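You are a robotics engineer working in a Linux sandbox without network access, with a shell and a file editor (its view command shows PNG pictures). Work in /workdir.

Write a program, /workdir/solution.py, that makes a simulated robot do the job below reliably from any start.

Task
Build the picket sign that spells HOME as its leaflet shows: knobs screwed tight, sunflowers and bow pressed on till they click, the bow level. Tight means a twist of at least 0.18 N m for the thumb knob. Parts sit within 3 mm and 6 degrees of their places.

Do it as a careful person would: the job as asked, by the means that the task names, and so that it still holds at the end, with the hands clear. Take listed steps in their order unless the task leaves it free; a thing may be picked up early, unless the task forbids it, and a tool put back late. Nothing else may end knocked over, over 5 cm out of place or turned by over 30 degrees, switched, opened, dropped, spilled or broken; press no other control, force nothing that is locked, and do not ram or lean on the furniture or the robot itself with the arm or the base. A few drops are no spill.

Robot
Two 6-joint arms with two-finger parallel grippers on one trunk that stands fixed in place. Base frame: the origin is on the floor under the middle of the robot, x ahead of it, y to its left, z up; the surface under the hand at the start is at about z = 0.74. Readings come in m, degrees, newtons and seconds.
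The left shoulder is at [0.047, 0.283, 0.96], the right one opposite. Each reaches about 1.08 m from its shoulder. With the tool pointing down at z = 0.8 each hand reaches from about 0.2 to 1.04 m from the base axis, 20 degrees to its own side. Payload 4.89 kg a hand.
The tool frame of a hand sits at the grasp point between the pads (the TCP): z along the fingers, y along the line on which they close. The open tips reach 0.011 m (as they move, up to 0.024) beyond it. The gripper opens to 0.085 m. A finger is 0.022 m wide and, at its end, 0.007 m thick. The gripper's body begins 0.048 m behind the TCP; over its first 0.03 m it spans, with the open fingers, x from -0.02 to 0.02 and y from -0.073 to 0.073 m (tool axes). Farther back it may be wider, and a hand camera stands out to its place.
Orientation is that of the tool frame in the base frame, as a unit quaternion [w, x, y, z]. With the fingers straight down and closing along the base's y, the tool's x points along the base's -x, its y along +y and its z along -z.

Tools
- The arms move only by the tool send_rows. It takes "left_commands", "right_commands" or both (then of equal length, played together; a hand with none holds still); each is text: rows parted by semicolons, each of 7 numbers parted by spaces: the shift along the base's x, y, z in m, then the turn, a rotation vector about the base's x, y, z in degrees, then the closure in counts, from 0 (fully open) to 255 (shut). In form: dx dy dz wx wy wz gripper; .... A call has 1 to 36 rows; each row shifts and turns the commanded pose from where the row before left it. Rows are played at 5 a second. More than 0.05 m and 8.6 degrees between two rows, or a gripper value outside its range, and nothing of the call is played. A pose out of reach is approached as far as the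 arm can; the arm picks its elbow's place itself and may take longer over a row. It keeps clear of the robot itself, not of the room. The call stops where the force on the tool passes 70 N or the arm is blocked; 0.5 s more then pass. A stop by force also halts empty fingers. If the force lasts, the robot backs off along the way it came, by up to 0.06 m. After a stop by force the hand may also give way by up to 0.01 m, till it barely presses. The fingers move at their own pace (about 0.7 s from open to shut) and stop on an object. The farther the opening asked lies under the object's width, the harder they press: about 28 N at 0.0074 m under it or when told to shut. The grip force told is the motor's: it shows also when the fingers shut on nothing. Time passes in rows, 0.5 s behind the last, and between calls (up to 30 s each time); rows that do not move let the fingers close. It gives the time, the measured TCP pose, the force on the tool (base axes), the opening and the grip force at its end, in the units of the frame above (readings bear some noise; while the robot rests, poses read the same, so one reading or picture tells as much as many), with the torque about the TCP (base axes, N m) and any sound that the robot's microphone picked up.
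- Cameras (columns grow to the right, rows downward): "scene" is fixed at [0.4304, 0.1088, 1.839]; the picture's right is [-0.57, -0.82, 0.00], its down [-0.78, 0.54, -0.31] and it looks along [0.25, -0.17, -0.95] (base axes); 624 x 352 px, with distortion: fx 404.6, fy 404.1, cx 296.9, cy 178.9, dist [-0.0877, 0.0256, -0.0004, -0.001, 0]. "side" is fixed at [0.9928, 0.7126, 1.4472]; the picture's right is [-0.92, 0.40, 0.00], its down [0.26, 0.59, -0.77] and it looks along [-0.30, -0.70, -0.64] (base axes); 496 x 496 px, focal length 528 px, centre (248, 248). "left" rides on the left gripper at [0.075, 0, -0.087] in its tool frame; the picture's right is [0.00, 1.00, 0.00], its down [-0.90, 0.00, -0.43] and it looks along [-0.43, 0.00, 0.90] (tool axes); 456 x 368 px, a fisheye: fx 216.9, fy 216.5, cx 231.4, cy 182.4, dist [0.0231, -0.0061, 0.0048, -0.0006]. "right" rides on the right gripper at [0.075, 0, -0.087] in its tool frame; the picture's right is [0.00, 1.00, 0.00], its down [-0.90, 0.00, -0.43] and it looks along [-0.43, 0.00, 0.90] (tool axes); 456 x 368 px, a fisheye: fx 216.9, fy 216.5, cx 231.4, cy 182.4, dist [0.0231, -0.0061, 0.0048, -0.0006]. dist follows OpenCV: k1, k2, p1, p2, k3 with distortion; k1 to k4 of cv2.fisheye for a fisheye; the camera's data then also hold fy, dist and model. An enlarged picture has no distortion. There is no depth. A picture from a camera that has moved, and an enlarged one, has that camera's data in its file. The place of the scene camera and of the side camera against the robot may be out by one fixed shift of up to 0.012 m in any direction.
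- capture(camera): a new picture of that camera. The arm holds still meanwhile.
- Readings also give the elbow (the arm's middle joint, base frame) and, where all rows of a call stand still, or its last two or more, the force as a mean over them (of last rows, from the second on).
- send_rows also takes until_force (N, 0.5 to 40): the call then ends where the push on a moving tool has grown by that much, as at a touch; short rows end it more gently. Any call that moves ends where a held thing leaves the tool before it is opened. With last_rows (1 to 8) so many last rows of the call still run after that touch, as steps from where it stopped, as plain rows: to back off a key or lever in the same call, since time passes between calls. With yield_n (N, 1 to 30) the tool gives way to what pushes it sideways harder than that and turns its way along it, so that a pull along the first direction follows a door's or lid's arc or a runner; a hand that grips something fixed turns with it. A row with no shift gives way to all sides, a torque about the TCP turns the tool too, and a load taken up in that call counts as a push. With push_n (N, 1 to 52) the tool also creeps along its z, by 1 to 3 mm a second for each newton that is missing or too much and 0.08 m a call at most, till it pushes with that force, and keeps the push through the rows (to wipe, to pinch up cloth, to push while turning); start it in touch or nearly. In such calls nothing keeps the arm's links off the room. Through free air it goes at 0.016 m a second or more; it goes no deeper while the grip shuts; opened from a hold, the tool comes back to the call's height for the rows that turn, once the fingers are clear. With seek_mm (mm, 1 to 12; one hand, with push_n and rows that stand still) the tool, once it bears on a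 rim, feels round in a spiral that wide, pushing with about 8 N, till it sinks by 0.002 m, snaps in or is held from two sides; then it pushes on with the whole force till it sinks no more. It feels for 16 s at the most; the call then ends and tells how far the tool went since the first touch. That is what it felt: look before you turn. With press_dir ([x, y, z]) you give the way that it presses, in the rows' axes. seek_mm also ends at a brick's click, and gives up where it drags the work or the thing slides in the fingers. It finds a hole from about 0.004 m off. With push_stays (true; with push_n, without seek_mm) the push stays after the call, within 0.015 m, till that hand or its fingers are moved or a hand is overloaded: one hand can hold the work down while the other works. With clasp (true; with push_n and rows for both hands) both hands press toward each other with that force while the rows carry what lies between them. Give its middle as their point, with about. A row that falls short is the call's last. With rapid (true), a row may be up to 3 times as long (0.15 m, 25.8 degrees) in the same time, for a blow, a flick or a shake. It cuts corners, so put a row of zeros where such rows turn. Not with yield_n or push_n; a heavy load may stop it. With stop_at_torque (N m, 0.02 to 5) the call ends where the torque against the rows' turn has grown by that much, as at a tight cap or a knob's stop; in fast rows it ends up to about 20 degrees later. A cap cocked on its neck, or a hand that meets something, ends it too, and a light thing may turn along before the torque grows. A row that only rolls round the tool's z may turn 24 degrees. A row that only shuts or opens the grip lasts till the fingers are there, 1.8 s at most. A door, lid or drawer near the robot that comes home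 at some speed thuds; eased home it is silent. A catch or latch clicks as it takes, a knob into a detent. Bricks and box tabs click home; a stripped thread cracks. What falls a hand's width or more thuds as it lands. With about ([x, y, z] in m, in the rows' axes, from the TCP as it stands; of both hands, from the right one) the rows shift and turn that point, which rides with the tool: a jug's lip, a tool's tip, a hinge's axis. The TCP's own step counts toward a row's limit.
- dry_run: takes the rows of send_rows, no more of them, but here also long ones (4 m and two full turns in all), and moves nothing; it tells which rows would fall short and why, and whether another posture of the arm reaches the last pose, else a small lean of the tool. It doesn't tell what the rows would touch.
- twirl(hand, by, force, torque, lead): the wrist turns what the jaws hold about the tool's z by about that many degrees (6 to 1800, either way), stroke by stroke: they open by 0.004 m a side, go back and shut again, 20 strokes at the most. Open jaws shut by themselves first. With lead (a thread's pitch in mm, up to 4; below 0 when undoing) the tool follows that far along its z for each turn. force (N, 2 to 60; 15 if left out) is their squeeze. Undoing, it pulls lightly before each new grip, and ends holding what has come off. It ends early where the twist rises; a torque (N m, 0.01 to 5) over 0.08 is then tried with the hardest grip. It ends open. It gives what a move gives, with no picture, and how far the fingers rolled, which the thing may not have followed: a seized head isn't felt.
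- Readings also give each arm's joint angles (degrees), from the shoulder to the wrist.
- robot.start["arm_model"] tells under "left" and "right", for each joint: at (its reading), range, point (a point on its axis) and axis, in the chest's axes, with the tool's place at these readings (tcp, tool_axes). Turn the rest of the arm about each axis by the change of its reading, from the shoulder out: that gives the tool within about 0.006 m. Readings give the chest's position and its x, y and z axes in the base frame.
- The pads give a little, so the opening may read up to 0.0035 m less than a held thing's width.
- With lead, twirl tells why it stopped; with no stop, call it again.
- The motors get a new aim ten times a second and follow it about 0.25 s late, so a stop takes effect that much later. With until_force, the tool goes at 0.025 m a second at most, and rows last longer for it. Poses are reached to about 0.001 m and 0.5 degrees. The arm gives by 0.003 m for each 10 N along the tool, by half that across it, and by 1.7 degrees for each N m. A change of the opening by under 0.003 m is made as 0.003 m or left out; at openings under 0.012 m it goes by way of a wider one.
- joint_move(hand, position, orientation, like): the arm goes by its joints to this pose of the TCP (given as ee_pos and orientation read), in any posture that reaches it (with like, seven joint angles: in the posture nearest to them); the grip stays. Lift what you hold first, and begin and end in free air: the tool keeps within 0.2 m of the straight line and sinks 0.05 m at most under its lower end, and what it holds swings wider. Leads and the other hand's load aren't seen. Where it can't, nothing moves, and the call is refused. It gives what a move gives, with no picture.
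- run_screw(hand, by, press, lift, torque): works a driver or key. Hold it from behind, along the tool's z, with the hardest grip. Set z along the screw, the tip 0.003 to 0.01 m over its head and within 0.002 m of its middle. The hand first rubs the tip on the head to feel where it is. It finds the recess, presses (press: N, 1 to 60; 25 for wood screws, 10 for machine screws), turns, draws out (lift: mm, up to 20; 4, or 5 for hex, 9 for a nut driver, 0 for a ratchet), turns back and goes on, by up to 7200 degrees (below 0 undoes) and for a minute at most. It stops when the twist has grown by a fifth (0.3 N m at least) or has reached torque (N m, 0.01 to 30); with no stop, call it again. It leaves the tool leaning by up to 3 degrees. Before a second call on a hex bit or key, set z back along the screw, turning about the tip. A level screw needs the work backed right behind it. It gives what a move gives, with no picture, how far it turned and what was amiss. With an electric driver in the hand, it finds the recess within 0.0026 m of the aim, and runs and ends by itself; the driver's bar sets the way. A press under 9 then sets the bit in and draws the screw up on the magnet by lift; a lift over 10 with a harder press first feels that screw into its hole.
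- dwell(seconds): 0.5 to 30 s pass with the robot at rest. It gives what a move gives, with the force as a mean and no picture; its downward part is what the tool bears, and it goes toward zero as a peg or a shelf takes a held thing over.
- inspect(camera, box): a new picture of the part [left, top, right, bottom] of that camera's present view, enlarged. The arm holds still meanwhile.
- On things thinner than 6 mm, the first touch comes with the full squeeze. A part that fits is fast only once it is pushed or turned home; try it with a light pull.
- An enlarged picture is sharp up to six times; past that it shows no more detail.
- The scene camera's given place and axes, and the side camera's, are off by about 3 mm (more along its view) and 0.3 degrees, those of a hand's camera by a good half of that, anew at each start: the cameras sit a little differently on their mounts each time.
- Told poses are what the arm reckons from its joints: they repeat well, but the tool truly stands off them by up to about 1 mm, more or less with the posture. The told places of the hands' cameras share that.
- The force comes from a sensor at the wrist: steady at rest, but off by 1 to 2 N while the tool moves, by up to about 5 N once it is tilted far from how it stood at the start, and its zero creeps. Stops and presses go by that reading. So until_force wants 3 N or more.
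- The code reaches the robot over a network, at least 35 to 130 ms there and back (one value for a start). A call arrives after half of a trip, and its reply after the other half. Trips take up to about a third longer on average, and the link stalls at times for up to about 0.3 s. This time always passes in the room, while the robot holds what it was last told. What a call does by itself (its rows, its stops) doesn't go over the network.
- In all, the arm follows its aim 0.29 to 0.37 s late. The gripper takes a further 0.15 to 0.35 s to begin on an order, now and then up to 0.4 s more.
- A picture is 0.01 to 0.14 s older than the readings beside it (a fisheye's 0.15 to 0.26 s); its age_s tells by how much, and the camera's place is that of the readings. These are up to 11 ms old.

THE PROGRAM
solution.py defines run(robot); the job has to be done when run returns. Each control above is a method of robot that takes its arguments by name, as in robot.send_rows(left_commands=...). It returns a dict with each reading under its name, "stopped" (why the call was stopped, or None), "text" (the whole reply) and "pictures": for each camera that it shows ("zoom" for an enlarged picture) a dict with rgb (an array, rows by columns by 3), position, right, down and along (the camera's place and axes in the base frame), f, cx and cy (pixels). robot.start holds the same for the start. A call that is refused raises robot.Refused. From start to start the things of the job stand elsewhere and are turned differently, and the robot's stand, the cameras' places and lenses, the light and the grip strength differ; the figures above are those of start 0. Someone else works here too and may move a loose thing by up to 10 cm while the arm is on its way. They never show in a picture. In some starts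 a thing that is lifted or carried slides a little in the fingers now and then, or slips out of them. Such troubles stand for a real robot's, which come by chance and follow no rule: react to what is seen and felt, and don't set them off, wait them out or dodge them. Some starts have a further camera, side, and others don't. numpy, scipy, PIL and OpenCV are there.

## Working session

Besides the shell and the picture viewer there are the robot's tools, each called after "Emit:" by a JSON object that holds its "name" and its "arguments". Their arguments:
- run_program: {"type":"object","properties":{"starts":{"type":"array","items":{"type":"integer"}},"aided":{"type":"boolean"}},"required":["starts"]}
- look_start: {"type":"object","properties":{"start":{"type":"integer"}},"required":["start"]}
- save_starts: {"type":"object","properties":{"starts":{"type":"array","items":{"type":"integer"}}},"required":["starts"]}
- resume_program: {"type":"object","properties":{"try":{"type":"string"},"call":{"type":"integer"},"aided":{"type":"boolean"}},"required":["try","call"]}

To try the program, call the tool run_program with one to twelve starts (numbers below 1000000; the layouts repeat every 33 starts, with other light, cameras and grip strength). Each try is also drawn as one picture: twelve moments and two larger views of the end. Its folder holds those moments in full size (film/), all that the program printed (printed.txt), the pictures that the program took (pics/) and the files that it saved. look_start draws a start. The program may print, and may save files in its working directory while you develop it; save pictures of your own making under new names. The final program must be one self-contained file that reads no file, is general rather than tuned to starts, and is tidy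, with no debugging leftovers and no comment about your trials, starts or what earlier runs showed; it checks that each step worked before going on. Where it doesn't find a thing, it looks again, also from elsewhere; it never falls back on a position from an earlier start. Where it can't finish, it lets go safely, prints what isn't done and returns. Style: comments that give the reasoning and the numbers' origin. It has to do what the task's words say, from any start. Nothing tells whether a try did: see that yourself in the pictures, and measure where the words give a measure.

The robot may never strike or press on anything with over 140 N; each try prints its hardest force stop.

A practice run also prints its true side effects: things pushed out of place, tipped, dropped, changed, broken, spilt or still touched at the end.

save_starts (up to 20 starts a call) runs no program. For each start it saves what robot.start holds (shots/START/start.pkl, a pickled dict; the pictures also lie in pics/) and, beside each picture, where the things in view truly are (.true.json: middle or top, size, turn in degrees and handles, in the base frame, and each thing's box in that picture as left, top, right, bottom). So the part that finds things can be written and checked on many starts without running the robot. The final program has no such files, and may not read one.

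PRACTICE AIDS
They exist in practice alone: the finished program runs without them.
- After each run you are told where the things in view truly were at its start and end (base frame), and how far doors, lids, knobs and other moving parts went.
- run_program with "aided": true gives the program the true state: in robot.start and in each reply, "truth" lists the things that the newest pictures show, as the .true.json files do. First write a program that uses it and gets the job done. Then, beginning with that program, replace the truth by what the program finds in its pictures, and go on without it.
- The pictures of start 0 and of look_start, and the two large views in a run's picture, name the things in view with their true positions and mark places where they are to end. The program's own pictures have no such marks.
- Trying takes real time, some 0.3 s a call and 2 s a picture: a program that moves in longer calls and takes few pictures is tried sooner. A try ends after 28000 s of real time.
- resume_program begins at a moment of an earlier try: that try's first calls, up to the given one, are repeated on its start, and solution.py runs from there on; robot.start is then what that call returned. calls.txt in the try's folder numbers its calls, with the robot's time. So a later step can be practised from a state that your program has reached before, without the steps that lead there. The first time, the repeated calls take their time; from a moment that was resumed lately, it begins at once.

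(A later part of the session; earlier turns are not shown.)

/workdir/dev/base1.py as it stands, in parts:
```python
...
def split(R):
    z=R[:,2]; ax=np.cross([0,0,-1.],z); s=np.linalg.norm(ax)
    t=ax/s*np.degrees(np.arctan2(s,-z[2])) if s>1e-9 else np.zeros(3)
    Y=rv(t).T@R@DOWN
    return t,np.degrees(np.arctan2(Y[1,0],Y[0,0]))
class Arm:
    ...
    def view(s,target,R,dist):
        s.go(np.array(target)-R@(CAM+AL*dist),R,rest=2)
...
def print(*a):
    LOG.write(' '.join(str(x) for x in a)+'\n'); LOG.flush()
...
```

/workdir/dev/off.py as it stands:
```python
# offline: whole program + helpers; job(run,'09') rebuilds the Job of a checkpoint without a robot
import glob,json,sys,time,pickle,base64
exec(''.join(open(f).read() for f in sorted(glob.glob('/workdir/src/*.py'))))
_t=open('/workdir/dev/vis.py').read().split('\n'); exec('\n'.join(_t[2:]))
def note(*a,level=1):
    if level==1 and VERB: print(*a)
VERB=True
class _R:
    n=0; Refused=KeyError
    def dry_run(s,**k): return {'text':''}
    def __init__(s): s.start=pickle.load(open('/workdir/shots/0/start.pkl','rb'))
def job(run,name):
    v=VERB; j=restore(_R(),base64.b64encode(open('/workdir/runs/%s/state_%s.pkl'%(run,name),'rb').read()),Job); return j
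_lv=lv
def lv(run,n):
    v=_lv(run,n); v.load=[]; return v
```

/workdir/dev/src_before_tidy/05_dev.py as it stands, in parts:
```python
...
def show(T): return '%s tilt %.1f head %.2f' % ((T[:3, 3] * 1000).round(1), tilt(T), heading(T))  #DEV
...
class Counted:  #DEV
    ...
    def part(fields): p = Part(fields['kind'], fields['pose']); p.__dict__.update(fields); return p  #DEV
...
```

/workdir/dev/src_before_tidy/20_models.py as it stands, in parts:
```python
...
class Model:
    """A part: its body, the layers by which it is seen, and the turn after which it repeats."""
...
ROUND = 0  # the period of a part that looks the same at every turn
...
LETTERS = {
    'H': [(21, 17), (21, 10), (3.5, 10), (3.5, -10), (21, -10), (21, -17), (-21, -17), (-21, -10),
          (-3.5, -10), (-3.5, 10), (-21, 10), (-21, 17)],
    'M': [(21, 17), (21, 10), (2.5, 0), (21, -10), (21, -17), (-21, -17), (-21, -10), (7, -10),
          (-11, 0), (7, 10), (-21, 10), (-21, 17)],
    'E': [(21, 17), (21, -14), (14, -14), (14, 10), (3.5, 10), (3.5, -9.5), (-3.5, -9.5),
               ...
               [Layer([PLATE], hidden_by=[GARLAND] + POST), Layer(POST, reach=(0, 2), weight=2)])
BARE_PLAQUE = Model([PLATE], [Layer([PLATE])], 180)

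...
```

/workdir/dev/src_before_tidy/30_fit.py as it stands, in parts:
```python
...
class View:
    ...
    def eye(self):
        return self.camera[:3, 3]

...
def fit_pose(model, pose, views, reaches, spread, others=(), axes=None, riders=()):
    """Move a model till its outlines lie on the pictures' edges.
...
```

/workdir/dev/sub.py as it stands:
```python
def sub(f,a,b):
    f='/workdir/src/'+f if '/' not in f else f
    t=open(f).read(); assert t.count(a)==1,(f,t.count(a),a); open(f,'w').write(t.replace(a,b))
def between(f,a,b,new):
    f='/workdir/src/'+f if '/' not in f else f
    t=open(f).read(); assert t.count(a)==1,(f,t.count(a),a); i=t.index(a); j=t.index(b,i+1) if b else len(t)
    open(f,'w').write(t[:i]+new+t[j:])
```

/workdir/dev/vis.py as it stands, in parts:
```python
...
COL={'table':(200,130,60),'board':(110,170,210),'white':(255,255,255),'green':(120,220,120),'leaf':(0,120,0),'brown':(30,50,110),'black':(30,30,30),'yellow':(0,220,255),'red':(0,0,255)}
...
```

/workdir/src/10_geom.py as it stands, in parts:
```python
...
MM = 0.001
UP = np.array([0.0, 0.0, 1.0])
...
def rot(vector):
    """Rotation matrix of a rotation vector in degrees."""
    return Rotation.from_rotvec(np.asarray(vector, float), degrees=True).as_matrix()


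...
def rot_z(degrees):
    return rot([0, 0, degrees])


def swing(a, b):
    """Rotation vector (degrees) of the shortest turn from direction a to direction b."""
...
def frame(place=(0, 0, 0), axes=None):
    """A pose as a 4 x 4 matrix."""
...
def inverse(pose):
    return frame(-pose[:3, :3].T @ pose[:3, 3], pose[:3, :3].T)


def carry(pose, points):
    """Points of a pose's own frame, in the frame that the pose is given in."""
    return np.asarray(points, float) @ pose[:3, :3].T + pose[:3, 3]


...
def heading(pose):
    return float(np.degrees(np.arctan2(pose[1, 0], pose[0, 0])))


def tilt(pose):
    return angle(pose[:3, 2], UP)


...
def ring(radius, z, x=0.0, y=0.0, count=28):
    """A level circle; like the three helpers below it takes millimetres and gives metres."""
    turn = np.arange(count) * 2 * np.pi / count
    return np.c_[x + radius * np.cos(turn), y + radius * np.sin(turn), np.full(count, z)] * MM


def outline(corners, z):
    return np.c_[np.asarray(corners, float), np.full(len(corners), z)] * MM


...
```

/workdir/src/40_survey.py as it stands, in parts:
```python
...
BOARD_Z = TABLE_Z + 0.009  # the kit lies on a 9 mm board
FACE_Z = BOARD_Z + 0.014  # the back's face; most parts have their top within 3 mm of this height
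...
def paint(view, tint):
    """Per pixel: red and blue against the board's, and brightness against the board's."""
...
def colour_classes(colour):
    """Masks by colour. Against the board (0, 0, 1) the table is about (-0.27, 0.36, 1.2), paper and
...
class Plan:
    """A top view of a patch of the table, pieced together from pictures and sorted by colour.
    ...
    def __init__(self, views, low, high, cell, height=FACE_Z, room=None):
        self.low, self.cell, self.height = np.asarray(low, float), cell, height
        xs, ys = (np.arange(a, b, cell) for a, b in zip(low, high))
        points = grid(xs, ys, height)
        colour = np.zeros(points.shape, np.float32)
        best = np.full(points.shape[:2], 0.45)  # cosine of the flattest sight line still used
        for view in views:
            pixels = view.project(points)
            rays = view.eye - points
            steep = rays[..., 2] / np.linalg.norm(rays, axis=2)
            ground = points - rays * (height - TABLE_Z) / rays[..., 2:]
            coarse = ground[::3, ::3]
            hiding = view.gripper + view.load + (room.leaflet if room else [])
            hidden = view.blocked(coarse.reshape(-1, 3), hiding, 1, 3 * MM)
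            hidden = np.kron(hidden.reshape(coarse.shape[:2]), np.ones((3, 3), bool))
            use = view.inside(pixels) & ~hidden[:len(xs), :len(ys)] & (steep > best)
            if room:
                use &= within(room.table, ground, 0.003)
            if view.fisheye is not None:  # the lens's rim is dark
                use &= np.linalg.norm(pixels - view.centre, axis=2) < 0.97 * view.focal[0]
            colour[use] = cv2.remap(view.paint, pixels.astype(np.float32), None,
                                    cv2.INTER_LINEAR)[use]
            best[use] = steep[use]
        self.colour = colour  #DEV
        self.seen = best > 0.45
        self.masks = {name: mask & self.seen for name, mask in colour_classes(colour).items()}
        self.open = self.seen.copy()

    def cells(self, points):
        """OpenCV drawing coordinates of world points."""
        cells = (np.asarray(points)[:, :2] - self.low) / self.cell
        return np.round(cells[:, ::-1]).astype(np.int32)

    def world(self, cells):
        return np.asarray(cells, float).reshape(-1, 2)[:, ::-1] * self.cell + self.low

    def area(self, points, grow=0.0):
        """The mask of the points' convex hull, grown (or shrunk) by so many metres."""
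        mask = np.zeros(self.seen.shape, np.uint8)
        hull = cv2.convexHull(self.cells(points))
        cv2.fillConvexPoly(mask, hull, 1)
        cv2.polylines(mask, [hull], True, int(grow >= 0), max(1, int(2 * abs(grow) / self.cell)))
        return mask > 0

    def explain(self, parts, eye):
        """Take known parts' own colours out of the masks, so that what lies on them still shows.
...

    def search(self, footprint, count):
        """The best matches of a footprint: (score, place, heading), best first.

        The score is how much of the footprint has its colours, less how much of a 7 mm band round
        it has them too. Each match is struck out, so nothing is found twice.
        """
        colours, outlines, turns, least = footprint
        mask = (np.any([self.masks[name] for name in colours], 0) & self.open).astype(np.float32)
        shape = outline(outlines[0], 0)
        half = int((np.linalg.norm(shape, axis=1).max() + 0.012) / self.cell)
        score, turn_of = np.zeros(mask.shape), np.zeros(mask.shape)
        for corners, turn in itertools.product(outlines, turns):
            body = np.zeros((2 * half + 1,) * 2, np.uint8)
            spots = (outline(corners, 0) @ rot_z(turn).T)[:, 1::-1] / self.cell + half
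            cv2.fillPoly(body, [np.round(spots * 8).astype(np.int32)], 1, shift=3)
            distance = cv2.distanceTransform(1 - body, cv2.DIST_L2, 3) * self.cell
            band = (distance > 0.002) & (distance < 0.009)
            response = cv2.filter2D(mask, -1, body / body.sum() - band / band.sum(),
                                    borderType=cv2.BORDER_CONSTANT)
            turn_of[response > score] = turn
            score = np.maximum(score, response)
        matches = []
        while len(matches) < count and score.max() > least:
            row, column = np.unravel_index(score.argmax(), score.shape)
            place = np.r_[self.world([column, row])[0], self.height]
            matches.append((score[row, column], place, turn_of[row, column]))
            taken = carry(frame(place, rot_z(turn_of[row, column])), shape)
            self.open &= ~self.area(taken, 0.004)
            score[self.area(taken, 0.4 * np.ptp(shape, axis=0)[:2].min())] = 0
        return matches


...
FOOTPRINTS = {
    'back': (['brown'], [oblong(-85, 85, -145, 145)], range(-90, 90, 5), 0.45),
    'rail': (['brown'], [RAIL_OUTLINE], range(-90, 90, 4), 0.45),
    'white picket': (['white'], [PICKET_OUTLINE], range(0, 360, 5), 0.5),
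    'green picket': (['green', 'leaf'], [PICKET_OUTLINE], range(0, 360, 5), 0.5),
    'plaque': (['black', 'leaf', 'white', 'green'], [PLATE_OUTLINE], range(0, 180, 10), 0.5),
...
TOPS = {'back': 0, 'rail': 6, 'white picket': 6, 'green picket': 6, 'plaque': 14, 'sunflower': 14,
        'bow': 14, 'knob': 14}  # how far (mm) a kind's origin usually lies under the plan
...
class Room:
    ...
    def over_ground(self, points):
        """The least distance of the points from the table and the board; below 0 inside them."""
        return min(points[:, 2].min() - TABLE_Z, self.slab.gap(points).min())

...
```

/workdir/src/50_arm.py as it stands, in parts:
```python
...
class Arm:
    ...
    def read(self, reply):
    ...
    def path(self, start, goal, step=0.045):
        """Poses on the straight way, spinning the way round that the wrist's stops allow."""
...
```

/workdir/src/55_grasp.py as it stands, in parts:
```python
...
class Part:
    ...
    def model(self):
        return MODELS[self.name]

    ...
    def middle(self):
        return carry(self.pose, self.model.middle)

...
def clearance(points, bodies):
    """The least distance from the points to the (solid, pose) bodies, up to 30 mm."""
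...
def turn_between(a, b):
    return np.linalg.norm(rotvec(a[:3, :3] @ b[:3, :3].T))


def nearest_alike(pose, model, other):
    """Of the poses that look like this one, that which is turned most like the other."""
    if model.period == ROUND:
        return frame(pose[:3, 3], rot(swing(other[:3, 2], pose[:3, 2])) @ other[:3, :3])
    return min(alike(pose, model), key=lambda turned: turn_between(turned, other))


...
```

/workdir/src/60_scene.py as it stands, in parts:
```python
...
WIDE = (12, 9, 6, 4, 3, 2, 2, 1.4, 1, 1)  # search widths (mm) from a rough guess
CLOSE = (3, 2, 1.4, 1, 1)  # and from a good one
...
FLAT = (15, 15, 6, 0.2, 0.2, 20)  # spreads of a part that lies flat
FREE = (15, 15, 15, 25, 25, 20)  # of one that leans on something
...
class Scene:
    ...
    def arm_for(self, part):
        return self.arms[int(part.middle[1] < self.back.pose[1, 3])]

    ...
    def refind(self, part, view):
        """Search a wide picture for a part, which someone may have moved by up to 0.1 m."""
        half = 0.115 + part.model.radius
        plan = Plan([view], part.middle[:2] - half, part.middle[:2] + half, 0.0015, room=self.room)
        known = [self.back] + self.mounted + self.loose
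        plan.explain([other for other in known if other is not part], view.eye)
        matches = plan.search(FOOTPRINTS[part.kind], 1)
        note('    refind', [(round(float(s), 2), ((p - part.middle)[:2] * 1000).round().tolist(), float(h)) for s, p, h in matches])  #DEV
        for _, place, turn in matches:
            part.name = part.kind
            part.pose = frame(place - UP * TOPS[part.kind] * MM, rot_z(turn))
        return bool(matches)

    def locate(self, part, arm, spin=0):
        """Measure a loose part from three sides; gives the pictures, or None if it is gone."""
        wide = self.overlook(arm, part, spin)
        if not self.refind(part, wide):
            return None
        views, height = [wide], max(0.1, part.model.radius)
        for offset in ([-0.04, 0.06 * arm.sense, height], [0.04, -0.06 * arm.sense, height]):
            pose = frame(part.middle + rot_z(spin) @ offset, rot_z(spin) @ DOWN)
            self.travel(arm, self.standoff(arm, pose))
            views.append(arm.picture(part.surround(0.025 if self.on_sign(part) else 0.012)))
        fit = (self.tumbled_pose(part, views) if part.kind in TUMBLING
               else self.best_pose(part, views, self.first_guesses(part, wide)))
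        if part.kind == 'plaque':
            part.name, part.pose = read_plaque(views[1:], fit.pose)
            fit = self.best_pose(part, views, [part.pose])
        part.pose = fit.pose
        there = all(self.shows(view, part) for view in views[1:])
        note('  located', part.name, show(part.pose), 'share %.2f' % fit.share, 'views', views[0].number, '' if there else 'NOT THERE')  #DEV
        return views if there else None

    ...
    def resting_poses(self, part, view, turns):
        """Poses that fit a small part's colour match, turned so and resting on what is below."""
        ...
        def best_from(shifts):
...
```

```bash
cd /workdir && cp -r src /tmp/src_before_motif && python3 - <<'E'
exec(open('/workdir/dev/sub.py').read())
sub('src/20_models.py','''BARE_PLAQUE = Model(''','''GARLAND_ARC = ring(1, 0)[2:-1, :2] / MM  # from above it is a ring with a gap where the post stands
GARLAND_FACE = np.vstack([22 * GARLAND_ARC, 10 * GARLAND_ARC[::-1]]) - (1, 0)
BARE_PLAQUE = Model(''')
sub('src/40_survey.py','''        colour = np.zeros(points.shape, np.float32)
''','''        self.colour = colour = np.zeros(points.shape, np.float32)
''')
sub('src/40_survey.py','''        self.colour = colour  #DEV
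''','')
sub('src/40_survey.py','''    def search(self, footprint, count):
''','''    def stencil(self, corners, turn, half):
        """An outline (mm), turned and filled, in a square of 2 half + 1 cells."""
        body = np.zeros((2 * half + 1,) * 2, np.uint8)
        spots = (outline(corners, 0) @ rot_z(turn).T)[:, 1::-1] / self.cell + half
        return cv2.fillPoly(body, [np.round(spots * 8).astype(np.int32)], 1, shift=3)

    def match_at(self, score, turn):
        row, column = np.unravel_index(score.argmax(), score.shape)
        place = np.r_[self.world([column, row])[0], self.height]
        return score[row, column], place, np.broadcast_to(turn, score.shape)[row, column]

    def faces(self):
        """Matches of the plaques' faces: (score, place, heading, name).

        The score is the correlation of a letter with the brightness, or of the garland with the
        lack of red. A level plaque reaches over 0.8, the sign's own pattern 0.6.
        """
        light, leafy = np.minimum(self.colour[..., 2], 1.2), -self.colour[..., 0]
        faces = [(letter, corners, light) for letter, corners in LETTERS.items()]
        half, matches = round(0.024 / self.cell), []
        for (name, corners, image), turn in itertools.product(
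                faces + [('wreath', GARLAND_FACE, leafy)], range(0, 360, 10)):
            body = self.stencil(corners, turn, half).astype(np.float32)
            score = np.pad(cv2.matchTemplate(image, body, cv2.TM_CCOEFF_NORMED), half) * self.open
            if score.max() > 0.68:
                matches.append(self.match_at(score, turn) + (name,))
        return matches

    def search(self, footprint, count):
''')
sub('src/40_survey.py','''            body = np.zeros((2 * half + 1,) * 2, np.uint8)
            spots = (outline(corners, 0) @ rot_z(turn).T)[:, 1::-1] / self.cell + half
            cv2.fillPoly(body, [np.round(spots * 8).astype(np.int32)], 1, shift=3)
            distance''','''            body = self.stencil(corners, turn, half)
            distance''')
sub('src/40_survey.py','''            row, column = np.unravel_index(score.argmax(), score.shape)
            place = np.r_[self.world([column, row])[0], self.height]
            matches.append((score[row, column], place, turn_of[row, column]))
            taken = carry(frame(place, rot_z(turn_of[row, column])), shape)
''','''            matches.append(self.match_at(score, turn_of))
            _, place, turn = matches[-1]
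            taken = carry(frame(place, rot_z(turn)), shape)
''')
between('src/60_scene.py','''        plan = Plan([view], part.middle[:2] - half''','''    def locate(self''','''        patch = [view], part.middle[:2] - half, part.middle[:2] + half, 0.0015
        sign = [self.back] + self.mounted
        known = [other for other in sign + self.loose if other is not part]
        plan = Plan(*patch, FACE_Z, self.room)
        plan.explain(known, view.eye)
        matches = [match + (part.kind,) for match in plan.search(FOOTPRINTS[part.kind], 1)]
        if part.kind == 'plaque':  # on the sign its black plate is lost among the shadows
            plan = Plan(*patch, FACE_Z + 0.03, self.room)
            plan.open &= plan.area(np.vstack([other.corners for other in sign]))
            for other in known:
                if other.kind == 'plaque':
                    plan.open &= ~plan.area(other.corners, -0.008)
            matches += plan.faces()
        note('    refind', [(round(float(s), 2), ((p - part.middle)[:2] * 1000).round().tolist(), float(h), n) for s, p, h, n in sorted(matches, key=lambda m: -m[0])[:2]])  #DEV
        if matches:
            _, place, turn, part.name = max(matches, key=lambda match: match[0])
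            place += (place - view.eye) * (FACE_Z - place[2]) / (place - view.eye)[2]
            part.pose = frame(place - UP * TOPS[part.kind] * MM, rot_z(turn))
        return bool(matches)

''')
E
cat dev/sub.py; sed -n '/def refind/,/def on_sign/p' src/60_scene.py
cat > dev/seated2.py <<'E'
# pretend that the part mounted last is loose; run locate on the check's three pictures
exec(open('/workdir/dev/off.py').read())
import re,os
VERB=len(sys.argv)>3
runs=sorted(sum((glob.glob('/workdir/runs/%s*'%r) for r in sys.argv[1].split(',')),[]))
steps=eval(sys.argv[2])
res={}
for r in runs:
    run=os.path.basename(r); txt=open(r+'/full.txt').read()
    chunks=re.split(r'^STEP (\d+) ',txt,flags=re.M)
    line=[]
    for k,c in zip(chunks[1::2],chunks[2::2]):
        k=int(k); m=re.findall(r'check (\d+)',c)
        if k not in steps or not m or not os.path.exists(r+'/state_%02d.pkl'%(k+1)): continue
        j=job(run,'%02d'%(k+1)); part=j.mounted.pop(); j.loose.append(part)
        true=part.pose.copy(); name=part.name; n=int(m[-1]); model=part.model
        vs=[lv(run,n+i) for i in (-1,0,1)]
        part.pose=frame(np.r_[part.pose[:2,3],BOARD_Z],rot_z(heading(part.pose)))
        arm=j.arm_for(part); j.overlook=lambda *a: vs[0]; j.travel=lambda *a: 0; it=iter(vs[1:]); arm.picture=lambda *a: next(it)
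        ok=j.locate(part,arm)
        pose=nearest_alike(part.pose,model,true)
        d=np.linalg.norm((pose-true)[:3,3])*1000; t=tilt(pose) if model.period==ROUND else turn_between(pose,true)
        good=bool(ok) and part.name==name and d<3 and t<6
        res.setdefault(name,[]).append(good); line.append('%s:%.1f/%.0f%s'%(part.name[:4],d,t,'' if good else ' BAD' if ok else ' NONE'))
    print(run,' '.join(line),flush=True)
for n,d in res.items(): print(n,sum(d),'of',len(d))
E
(timeout 570 python3 dev/seated2.py 027 'range(14,18)' > dev/s1.txt 2>&1 &  timeout 570 python3 dev/seated2.py 025 'range(14,18)' > dev/s2.txt 2>&1; wait); cat dev/s1.txt dev/s2.txt
```

```text
def sub(f,a,b):
    f='/workdir/src/'+f if '/' not in f else f
    t=open(f).read(); assert t.count(a)==1,(f,t.count(a),a); open(f,'w').write(t.replace(a,b))
def between(f,a,b,new):
    f='/workdir/src/'+f if '/' not in f else f
    t=open(f).read(); assert t.count(a)==1,(f,t.count(a),a); i=t.index(a); j=t.index(b,i+1) if b else len(t)
    open(f,'w').write(t[:i]+new+t[j:])
    def refind(self, part, view):
        """Search a wide picture for a part, which someone may have moved by up to 0.1 m."""
        half = 0.115 + part.model.radius
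        patch = [view], part.middle[:2] - half, part.middle[:2] + half, 0.0015
        sign = [self.back] + self.mounted
        known = [other for other in sign + self.loose if other is not part]
        plan = Plan(*patch, FACE_Z, self.room)
        plan.explain(known, view.eye)
        matches = [match + (part.kind,) for match in plan.search(FOOTPRINTS[part.kind], 1)]
        if part.kind == 'plaque':  # on the sign its black plate is lost among the shadows
            plan = Plan(*patch, FACE_Z + 0.03, self.room)
            plan.open &= plan.area(np.vstack([other.corners for other in sign]))
            for other in known:
                if other.kind == 'plaque':
                    plan.open &= ~plan.area(other.corners, -0.008)
            matches += plan.faces()
        note('    refind', [(round(float(s), 2), ((p - part.middle)[:2] * 1000).round().tolist(), float(h), n) for s, p, h, n in sorted(matches, key=lambda m: -m[0])[:2]])  #DEV
        if matches:
            _, place, turn, part.name = max(matches, key=lambda match: match[0])
            place += (place - view.eye) * (FACE_Z - place[2]) / (place - view.eye)[2]
            part.pose = frame(place - UP * TOPS[part.kind] * MM, rot_z(turn))
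        return bool(matches)

    def locate(self, part, arm, spin=0):
        """Measure a loose part from three sides; gives the pictures, or None if it is gone."""
        wide = self.overlook(arm, part, spin)
        if not self.refind(part, wide):
            return None
        views, height = [wide], max(0.1, part.model.radius)
        for offset in ([-0.04, 0.06 * arm.sense, height], [0.04, -0.06 * arm.sense, height]):
            pose = frame(part.middle + rot_z(spin) @ offset, rot_z(spin) @ DOWN)
            self.travel(arm, self.standoff(arm, pose))
            views.append(arm.picture(part.surround(0.025 if self.on_sign(part) else 0.012)))
        fit = (self.tumbled_pose(part, views) if part.kind in TUMBLING
               else self.best_pose(part, views, self.first_guesses(part, wide)))
        if part.kind == 'plaque':
            part.name, part.pose = read_plaque(views[1:], fit.pose)
            fit = self.best_pose(part, views, [part.pose])
        part.pose = fit.pose
        there = all(self.shows(view, part) for view in views[1:])
        note('  located', part.name, show(part.pose), 'share %.2f' % fit.share, 'views', views[0].number, '' if there else 'NOT THERE')  #DEV
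        return views if there else None

    def on_sign(self, part):
027_start100 H:0.1/0 wrea:0.1/0 M:0.7/0 E:0.1/0
027_start101 H:0.1/0 wrea:0.3/0 M:0.9/0 E:0.3/0
027_start103 H:0.0/0 wrea:0.4/0 M:0.4/0 E:0.2/0
027_start105 H:0.0/0
027_start107 plaq:28.2/89 NONE wrea:0.6/0 M:0.2/0 E:0.1/0
027_start79 H:0.3/0 wrea:0.1/0 M:0.4/0 E:0.4/0
027_start80 H:0.1/0 wrea:0.2/0 M:0.5/0 E:0.5/0
027_start81 H:0.4/0 wrea:0.5/0 M:0.4/0 E:1.0/2
027_start82 H:0.1/0 wrea:1.1/0 M:0.3/0 E:0.5/0
027_start83 H:0.1/0 wrea:0.5/0 M:0.2/0 E:0.2/0
027_start84 H:0.3/0 wrea:0.1/0 M:1.9/0 E:0.1/0
027_start85 H:0.3/0 wrea:0.1/0 M:0.5/0 E:27.3/0 NONE
H 11 of 12
wreath 11 of 11
M 11 of 11
E 10 of 11
025_start36 H:0.1/0 wrea:0.4/0 M:0.7/0 E:0.4/0
025_start40 H:0.3/0 wrea:0.1/0 plaq:27.0/0 NONE E:0.5/0
025_start42 H:0.5/0 wrea:0.1/0 plaq:22.6/92 NONE E:0.4/0
025_start44 H:0.0/0 wrea:0.2/0 M:0.4/0 E:25.7/15 NONE
025_start45 H:0.1/0 wrea:5.9/0 BAD M:0.3/0 E:0.2/0
025_start47 H:0.0/0 wrea:0.2/0 M:0.6/0 E:0.3/0
025_start49 H:0.2/0 wrea:0.1/0 M:0.0/0 E:0.3/0
025_start50 H:0.1/0 wrea:0.1/0 M:0.1/0 E:0.2/0
025_start51 H:0.2/0 wrea:0.3/0 M:1.1/0 E:0.1/0
025_start52 H:1.2/0 wrea:0.1/0 M:0.2/0 plaq:28.3/90 NONE
025_start66 H:0.2/0 wrea:0.2/0 M:0.1/0 E:0.6/0
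025_start67 H:0.5/0 wrea:0.4/0 M:0.1/0 E:0.4/0
H 12 of 12
wreath 11 of 12
M 10 of 12
E 10 of 12
```

```bash
cd /workdir && for s in 027_start107:14 027_start85:17 025_start40:16 025_start42:16 025_start44:17 025_start45:15 025_start52:17; do python3 dev/seated2.py ${s%:*} "[${s#*:}]" v | grep -v "of 1"| cut -c1-200; done; sed -n '/^def fit_pose/,/^def fit_mount/p' src/30_fit.py
```

```text
    refind [(0.96, [-2.0, 1.0], 0.0, 'H'), (0.96, [-2.0, 1.0], 180.0, 'H')]
      flat 0.86 [800.9   31.01 749.46] tilt 0.00 head 89.45 free 0.51 [787.22  34.51 770.78] tilt 12.39 head -2.24
      letters {'H': 0.39, 'M': 0.34, 'E': 0.3}
      flat 0.00 [800.79  30.48 748.98] tilt 0.00 head 90.14 free 0.81 [793.88  28.85 761.88] tilt 0.34 head 89.50
      shows 207 covered 0.00 share 0.00
  located plaque [800.79  30.48 748.98] tilt 0.00 head 90.14 share 0.00 views 206 NOT THERE
027_start107 plaq:28.2/89 NONE
    refind [(0.91, [-2.0, -0.0], 0.0, 'E'), (0.79, [-2.0, -0.0], 350.0, 'E')]
      flat 0.83 [ 700.39 -168.54  749.31] tilt 0.00 head 89.36 free 0.79 [ 697.04 -167.27  751.64] tilt 2.95 head 90.63
      letters {'H': 0.26, 'M': 0.32, 'E': 0.52}
      flat 0.81 [ 697.35 -171.52  749.27] tilt 0.00 head -0.66 free 0.69 [ 692.02 -173.54  752.88] tilt 20.19 head -3.03
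      shows 240 covered 0.00 share 0.94
  located E [ 697.35 -171.52  749.27] tilt 0.00 head -0.66 share 0.81 views 239 NOT THERE
027_start85 E:27.3/0 NONE
    refind [(0.95, [-2.0, 1.0], 0.0, 'M'), (0.77, [-2.0, 1.0], 0.0, 'H')]
      flat 0.93 [648.62 -54.98 749.32] tilt 0.00 head -0.24 free 0.87 [646.02 -56.1  749.54] tilt 10.43 head 1.40
      letters {'H': 0.18, 'M': 0.24, 'E': 0.17}
      flat 0.93 [648.61 -54.97 749.34] tilt 0.00 head -0.24 free 0.83 [642.34 -50.95 760.47] tilt 0.03 head -0.27
      shows 238 covered 0.00 share 1.00
  located plaque [648.61 -54.97 749.34] tilt 0.00 head -0.24 share 0.93 views 237 NOT THERE
025_start40 plaq:27.0/0 NONE
    refind [(0.95, [-2.0, 1.0], 0.0, 'M'), (0.78, [-2.0, 1.0], 0.0, 'H')]
      flat 0.87 [651.5  -98.12 751.18] tilt 0.00 head 90.16 free 0.85 [ 650.91 -101.47  746.86] tilt 13.83 head 90.41
      letters {'H': 0.39, 'M': 0.41, 'E': 0.26}
      flat 0.36 [ 647.66 -105.46  753.23] tilt 0.00 head 96.34 free 0.79 [ 643.78 -103.79  752.96] tilt 16.61 head 90.41
      shows 229 covered 1.00 share 0.00
  located plaque [ 643.78 -103.79  752.96] tilt 16.61 head 90.41 share 0.79 views 228 NOT THERE
025_start42 plaq:22.6/92 NONE
    refind [(0.89, [-2.0, -0.0], 0.0, 'E'), (0.77, [-2.0, -0.0], 350.0, 'E')]
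      flat 0.82 [ 750.52 -167.25  749.31] tilt 0.00 head 89.07 free 0.82 [ 750.22 -167.47  749.13] tilt 1.88 head 89.02
      letters {'H': 0.28, 'M': 0.32, 'E': 0.54}
      flat 0.81 [ 747.56 -170.24  749.22] tilt 0.00 head -0.88 free 0.87 [ 744.11 -171.7   750.02] tilt 14.83 head 1.92
      shows 235 covered 1.00 share 0.98
      shows 236 covered 0.60 share 0.00
  located E [ 744.11 -171.7   750.02] tilt 14.83 head 1.92 share 0.87 views 234 NOT THERE
025_start44 E:25.7/15 NONE
    refind [(0.83, [-1.0, 0.0], 0.0, 'wreath'), (0.82, [-1.0, 0.0], 350.0, 'wreath')]
      flat 0.77 [636.89  17.71 772.08] tilt 0.07 head -0.14 free 0.78 [636.89  17.68 772.11] tilt 0.21 head 0.11
      wreath [-0.0048 -0.4548 -0.64   -0.5187]
      flat 0.41 [631.03  17.77 772.7 ] tilt 0.02 head -0.11 free 0.77 [636.89  17.7  772.1 ] tilt 0.22 head -0.00
      shows 212 covered 0.96 share 0.50
      shows 213 covered 0.96 share 0.39
  located wreath [631.03  17.77 772.7 ] tilt 0.02 head -0.11 share 0.41 views 211 
025_start45 wrea:5.9/0 BAD
    refind [(0.89, [-2.0, -0.0], 0.0, 'E'), (0.78, [-2.0, -0.0], 350.0, 'E')]
      flat 0.91 [ 701.56 -168.37  749.37] tilt 0.00 head 89.39 free 0.87 [ 685.44 -162.85  772.3 ] tilt 0.25 head -0.64
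      letters {'H': 0.28, 'M': 0.34, 'E': 0.44}
      flat 0.90 [ 701.55 -168.37  749.36] tilt 0.00 head 89.38 free 0.84 [ 700.1  -170.54  746.58] tilt 12.70 head 90.82
      shows 239 covered 0.00 share 0.88
  located plaque [ 701.55 -168.37  749.36] tilt 0.00 head 89.38 share 0.90 views 238 NOT THERE
025_start52 plaq:28.3/90 NONE
def fit_pose(model, pose, views, reaches, spread, others=(), axes=None, riders=()):
    """Move a model till its outlines lie on the pictures' edges.

    reaches are the search widths of the rounds, in mm. spread says how far the pose may be
    expected to lie from this first guess: mm along, then degrees about, the given axes (the
    guess's own by default). others are bodies that may hide it; riders are further (model, pose,
    others) that move along with it.
    """
    anchor, members = pose, [(model, pose, others), *riders]
    axes = np.kron(np.eye(2), anchor[:3, :3] if axes is None else axes)
    sigma = np.r_[np.array(spread[:3]) * MM, np.radians(spread[3:])]
    prior = axes @ np.diag(sigma ** -2) @ axes.T
    for reach in np.array(reaches) * MM:
        motion = pose @ inverse(anchor)
        parts = [edge_equations(view, shape, motion @ start, reach, hiding)
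                 for view in views for shape, start, hiding in members]
        points, directions, offsets, weights = (np.concatenate(c) for c in zip(*parts))
        if len(points) < 8:  # a close-up may show only the details of a later round
            fit = Fit(pose, 0.0, 0)
            continue
        rows = np.c_[directions, np.cross(points - pose[:3, 3], directions)]
        away = np.r_[pose[:3, 3] - anchor[:3, 3],
                     np.radians(rotvec(pose[:3, :3] @ anchor[:3, :3].T))]
        step = np.zeros(6)
        for width in (2, 1, 1, 1):
            weighted = rows.T * robust(offsets - rows @ step, weights, reach * width)
            step = np.linalg.solve(weighted @ rows + prior, weighted @ offsets - prior @ away)
        pose = frame(pose[:3, 3] + step[:3], rot(np.degrees(step[3:])) @ pose[:3, :3])
        close = np.exp(-0.5 * ((offsets - rows @ step) / (0.45 * reach)) ** 2)
        fit = Fit(pose, float(np.mean(close * np.minimum(2 * weights, 1))), len(points))
    return fit


def fit_mount(model, pose, views, height):
```

```bash
cd /workdir && python3 - <<'E'
exec(open('/workdir/dev/sub.py').read())
between('src/60_scene.py','''    def best_pose(self''','''    def resting_poses(''','''    def judge(self, part):
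        """A function that rates fits of this part. A pose inside something else hides its own
        outline, so few points make a poor fit, and so does sinking in."""
        model, others = part.model, self.others(part)

        def merit(fit):
            corners = carry(fit.pose, model.corners)
            sunk = -min(self.room.over_ground(corners), clearance(corners, others) + 2 * MM) / MM
            return fit.share * min(1.0, fit.count / 120) - 0.03 * max(0.0, sunk - 1.5)

        return merit

    def best_pose(self, part, views, guesses):
        """The part's pose: flat, unless a leaning one fits clearly better."""
        model, others, merit = part.model, self.others(part), self.judge(part)

        def flat_from(guess, reaches):
            level = frame(guess[:3, 3], rot(swing(guess[:3, 2], UP)) @ guess[:3, :3])
            return fit_pose(model, level, views, reaches, FLAT, others)

        flat = max((flat_from(guess, WIDE) for guess in guesses), key=merit)
        middle = frame(model.middle)
        guesses = guesses + [flat.pose @ middle @ frame(axes=rot(10 * way)) @ inverse(middle)
                             for way in np.vstack([np.eye(3)[:2], -np.eye(3)[:2]])
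                             if part.kind != 'rail' or way[0]]
        spread = FREE if part.kind != 'rail' else FREE[:4] + (0.5, 20)  # a rail's roll hardly shows
        free = max((fit_pose(model, guess, views, WIDE, spread, others) for guess in guesses),
                   key=merit)
        note('      flat %.2f' % merit(flat), show(flat.pose), 'free %.2f' % merit(free), show(free.pose))  #DEV
        if merit(free) < merit(flat) + 0.05:
            return flat
        return free if tilt(free.pose) > 1.5 else max(flat, flat_from(free.pose, CLOSE), key=merit)

''')
between('src/60_scene.py','''        model, others = part.model, self.others(part)

        def merit(fit):
            """A pose inside''','''        def best_from(''','''        model, others, merit = part.model, self.others(part), self.judge(part)

''')
E
(timeout 570 python3 dev/seated2.py 027 'range(14,18)' > dev/s1.txt 2>&1 &  timeout 570 python3 dev/seated2.py 025 'range(14,18)' > dev/s2.txt 2>&1; wait); cat dev/s1.txt dev/s2.txt
```

```text
027_start100 H:0.1/0 wrea:0.1/0 M:0.7/0 E:0.1/0
027_start101 H:0.1/0 wrea:0.3/0 M:0.9/0 E:0.3/0
027_start103 H:0.0/0 wrea:0.4/0 M:0.4/0 E:0.2/0
027_start105 H:0.0/0
027_start107 H:0.2/0 wrea:0.6/0 M:0.2/0 E:0.1/0
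027_start79 H:0.3/0 wrea:0.1/0 M:0.4/0 E:0.4/0
027_start80 H:0.1/0 wrea:0.2/0 M:0.5/0 E:0.5/0
027_start81 H:0.4/0 wrea:0.5/0 M:0.4/0 E:0.5/0
027_start82 H:0.1/0 wrea:1.1/0 M:0.3/0 E:0.5/0
027_start83 H:0.1/0 wrea:0.5/0 M:0.2/0 E:0.2/0
027_start84 H:0.3/0 wrea:0.1/0 M:1.9/0 E:0.1/0
027_start85 H:0.3/0 wrea:0.1/0 M:0.5/0 E:0.2/0
H 12 of 12
wreath 11 of 11
M 11 of 11
E 11 of 11
025_start36 H:0.1/0 wrea:0.4/0 M:0.7/0 E:0.4/0
025_start40 H:0.3/0 wrea:0.1/0 M:0.6/0 E:0.5/0
025_start42 H:0.5/0 wrea:0.1/0 M:0.3/0 E:0.4/0
025_start44 H:0.0/0 wrea:0.2/0 M:0.4/0 E:0.9/0
025_start45 H:0.1/0 wrea:0.0/0 M:0.3/0 E:0.2/0
025_start47 H:0.0/0 wrea:0.2/0 M:0.6/0 E:0.3/0
025_start49 H:0.2/0 wrea:0.1/0 M:0.0/0 E:0.3/0
025_start50 H:0.1/0 wrea:0.1/0 M:0.1/0 E:0.2/0
025_start51 H:0.2/0 wrea:0.3/0 M:1.1/0 E:0.1/0
025_start52 H:1.2/0 wrea:0.1/0 M:0.2/0 E:0.2/0
025_start66 H:0.2/0 wrea:0.2/0 M:0.1/0 E:0.6/0
025_start67 H:0.5/0 wrea:0.4/0 M:0.1/0 E:0.4/0
H 12 of 12
wreath 12 of 12
M 12 of 12
E 12 of 12
```

```bash
cd /workdir && (timeout 570 python3 dev/seated2.py 027_start10,027_start79,027_start80 'range(0,14)' > dev/s1.txt 2>&1 &  timeout 570 python3 dev/seated2.py 025_start4 'range(0,14)' > dev/s2.txt 2>&1; wait); cat dev/s1.txt dev/s2.txt
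```

```text
027_start100 whit:0.6/0 gree:0.2/0 whit:1.0/0 gree:0.5/0 rail:2.2/0 rail:0.5/0 knob:0.2/0 knob:0.0/0 NONE knob:0.2/0 knob:1.0/0 NONE sunf:1.3/4 sunf:0.5/2 sunf:0.5/1 sunf:0.5/0
027_start101 whit:0.4/0 gree:0.6/0 whit:0.3/0 gree:0.1/0 rail:0.1/0 rail:5.0/0 BAD knob:0.0/0 knob:0.5/0 knob:0.3/0 knob:0.4/0 sunf:0.2/1 sunf:1.2/4 sunf:0.5/1 sunf:0.4/0
027_start103 whit:0.6/0 gree:0.4/0 whit:0.6/0 gree:0.1/0 rail:0.4/0 rail:0.2/0 knob:0.0/0 NONE knob:0.7/0 NONE knob:0.1/0 knob:0.2/0 sunf:1.4/1 sunf:0.0/0 sunf:1.5/2 sunf:1.7/5
025_start40 whit:0.3/0 gree:0.3/0 whit:0.1/0 gree:0.1/0 rail:0.2/0 rail:0.2/0 knob:0.4/0 knob:0.3/0 knob:0.6/0 knob:0.2/0 NONE sunf:0.3/0 sunf:0.5/0 sunf:0.2/0 sunf:0.7/1
025_start42 whit:0.3/0 gree:0.1/0 whit:0.3/0 gree:0.2/0 rail:0.2/0 rail:0.4/0 knob:1.3/0 knob:0.8/0 NONE knob:0.6/0 knob:0.6/0 NONE sunf:1.2/4 sunf:0.6/2 sunf:0.7/1 sunf:1.7/3
```

```bash
cd /workdir && (for s in 027_start100:7,9 027_start103:6,7; do python3 dev/seated2.py ${s%:*} "[${s#*:}]" v | grep -v " of "| cut -c1-200; done > dev/s1.txt & for s in 025_start40:9 025_start42:7,9 027_start101:5; do python3 dev/seated2.py ${s%:*} "[${s#*:}]" v | grep -v " of "| cut -c1-200; done > dev/s2.txt; wait); cat dev/s1.txt dev/s2.txt
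```

```text
    refind [(0.57, [11.0, -13.0], 0.0, 'knob')]
      poses ['0.76@0', '0.50@179', '0.50@179', '0.50@179', '0.51@179', '0.70@1', '0.50@179']
      shows 123 covered 0.95 share 0.65
      shows 124 covered 0.03 share 0.81
  located knob [571.54 121.26 781.02] tilt 0.01 head -1.73 share 0.71 views 122 NOT THERE
    refind [(0.62, [12.0, 2.0], 0.0, 'knob')]
      poses ['0.77@0', '0.72@5', '0.53@175', '0.52@175', '0.52@175', '0.72@5', '0.53@175']
      shows 151 covered 0.02 share 0.72
  located knob [568.59 -76.05 782.01] tilt 0.05 head 12.39 share 0.72 views 150 NOT THERE
027_start100 knob:0.0/0 NONE knob:1.0/0 NONE
    refind [(0.61, [-13.0, -10.0], 0.0, 'knob')]
      poses ['0.79@0', '0.54@179', '0.74@1', '0.53@179', '0.54@179', '0.73@1', '0.54@178']
      shows 100 covered 0.04 share 0.80
  located knob [748.34 135.11 780.98] tilt 0.03 head -3.18 share 0.74 views 99 NOT THERE
    refind [(0.6, [12.0, -13.0], 0.0, 'knob')]
      poses ['0.79@0', '0.74@1', '0.54@179', '0.74@2', '0.54@179', '0.75@1', '0.53@179']
      shows 112 covered 1.00 share 0.71
      shows 113 covered 0.03 share 0.88
  located knob [623.32 135.51 781.7 ] tilt 0.02 head -6.90 share 0.74 views 111 NOT THERE
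027_start103 knob:0.0/0 NONE knob:0.7/0 NONE
    refind [(0.56, [14.0, 3.0], 0.0, 'knob')]
      poses ['0.84@0', '0.60@179', '0.59@178', '0.78@1', '0.79@2', '0.59@178', '0.59@179']
      shows 148 covered 0.02 share 0.79
  located knob [ 573.21 -113.08  780.78] tilt 0.02 head -7.98 share 0.79 views 147 NOT THERE
025_start40 knob:0.2/0 NONE
    refind [(0.58, [11.0, -15.0], 0.0, 'knob')]
      poses ['0.79@0', '0.55@179', '0.74@1', '0.55@180', '0.54@180', '0.75@0', '0.54@179']
      shows 118 covered 1.00 share 0.72
      shows 119 covered 0.01 share 0.83
  located knob [573.79  35.23 780.26] tilt 0.01 head -1.49 share 0.74 views 117 NOT THERE
    refind [(0.6, [14.0, 5.0], 0.0, 'knob')]
      poses ['0.87@0', '0.62@177', '0.83@2', '0.62@178', '0.63@178', '0.84@2', '0.63@178']
      shows 142 covered 0.03 share 0.87
  located knob [ 573.71 -160.62  781.56] tilt 0.03 head -3.99 share 0.82 views 141 NOT THERE
025_start42 knob:0.8/0 NONE knob:0.6/0 NONE
    refind [(0.5, [-5.0, -29.0], 2.0, 'rail')]
      flat 0.54 [675.36 -71.56 773.03] tilt 0.13 head 0.38 free 0.62 [675.34 -66.32 772.95] tilt 0.07 head 0.39
      shows 95 covered 0.88 share 0.66
      shows 96 covered 0.95 share 0.71
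  located rail [675.33 -66.32 772.95] tilt 0.01 head 0.38 share 0.62 views 94 
027_start101 rail:5.0/0 BAD
```

```bash
cd /workdir && grep -l GONE runs/02*/full.txt; cat > dev/t.py <<'E'
exec(open('/workdir/dev/off.py').read())
ims=[]
for run,n in (('027_start100',123),('027_start100',124),('027_start103',100),('025_start42',142)):
    v=lv(run,n); h,w=v.rgb.shape[:2]
    cl=colour_classes(v.paint); im=np.full((h,w,3),128,np.uint8)
    for k,c in COL.items(): im[cl[k]]=c
    print(run,n,v.rgb.shape,v.paint[h//2,w//2],v.rgb[h//2,w//2], (v.rgb.mean(2)/v.paint[...,2])[h//2,w//2])
    ims.append(np.vstack([cv2.resize(x,(300,300)) for x in (v.rgb.astype(np.uint8)[:,:,::-1],im)]))
cv2.imwrite('/workdir/dev/t.png',np.hstack(ims))
E
python3 dev/t.py; sed -n '/def picture/,/^    def [a-oq-z]/p' src/50_arm.py
```

```text
027_start100 123 (456, 456, 3) [-0.1649  0.3008  0.5874] [63. 60. 57.] 102.13981
027_start100 124 (456, 456, 3) [-0.1759  0.3043  1.4652] [113. 108. 103.] 73.71244
027_start103 100 (456, 456, 3) [-0.1663  0.2931  1.0527] [59. 56. 54.] 53.5145
025_start42 142 (456, 456, 3) [-0.17    0.3064  1.2411] [89. 84. 82.] 68.48917
    def picture(self, points=None):
        """A whole picture, or an enlarged one that takes in the points (six times at most)."""
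        if points is None:
            shot = self.robot.capture(camera=self.side)['pictures'][self.side]
        else:
            whole = View(self.lens, self.pose, self.mount, self.opening)
            size = np.array(whole.rgb.shape[1::-1])
            # Beyond 150 px from the middle an undistorted picture would get too coarse.
            pixels = np.clip(whole.project(points), whole.centre - 150, whole.centre + 150)
            middle = (pixels.min(0) + pixels.max(0)) / 2
            half = max(np.ptp(pixels, axis=0).max() / 2, size[0] / 14)
            box = np.r_[np.maximum(middle - half, 0), np.minimum(middle + half, size - 1)]
            reply = self.robot.inspect(camera=self.side, box=[int(value) for value in box])
            shot = reply['pictures']['zoom']
        view = View(shot, self.pose, self.mount, self.opening)
        self.tint = self.tint or board_tint(view)
        view.paint = paint(view, self.tint)
        if self.load:
            self.load.part.pose = self.load.pose
        view.load = self.load.part.bodies if self.load else []
        keep(self, shot, view)  #DEV
        return view
```

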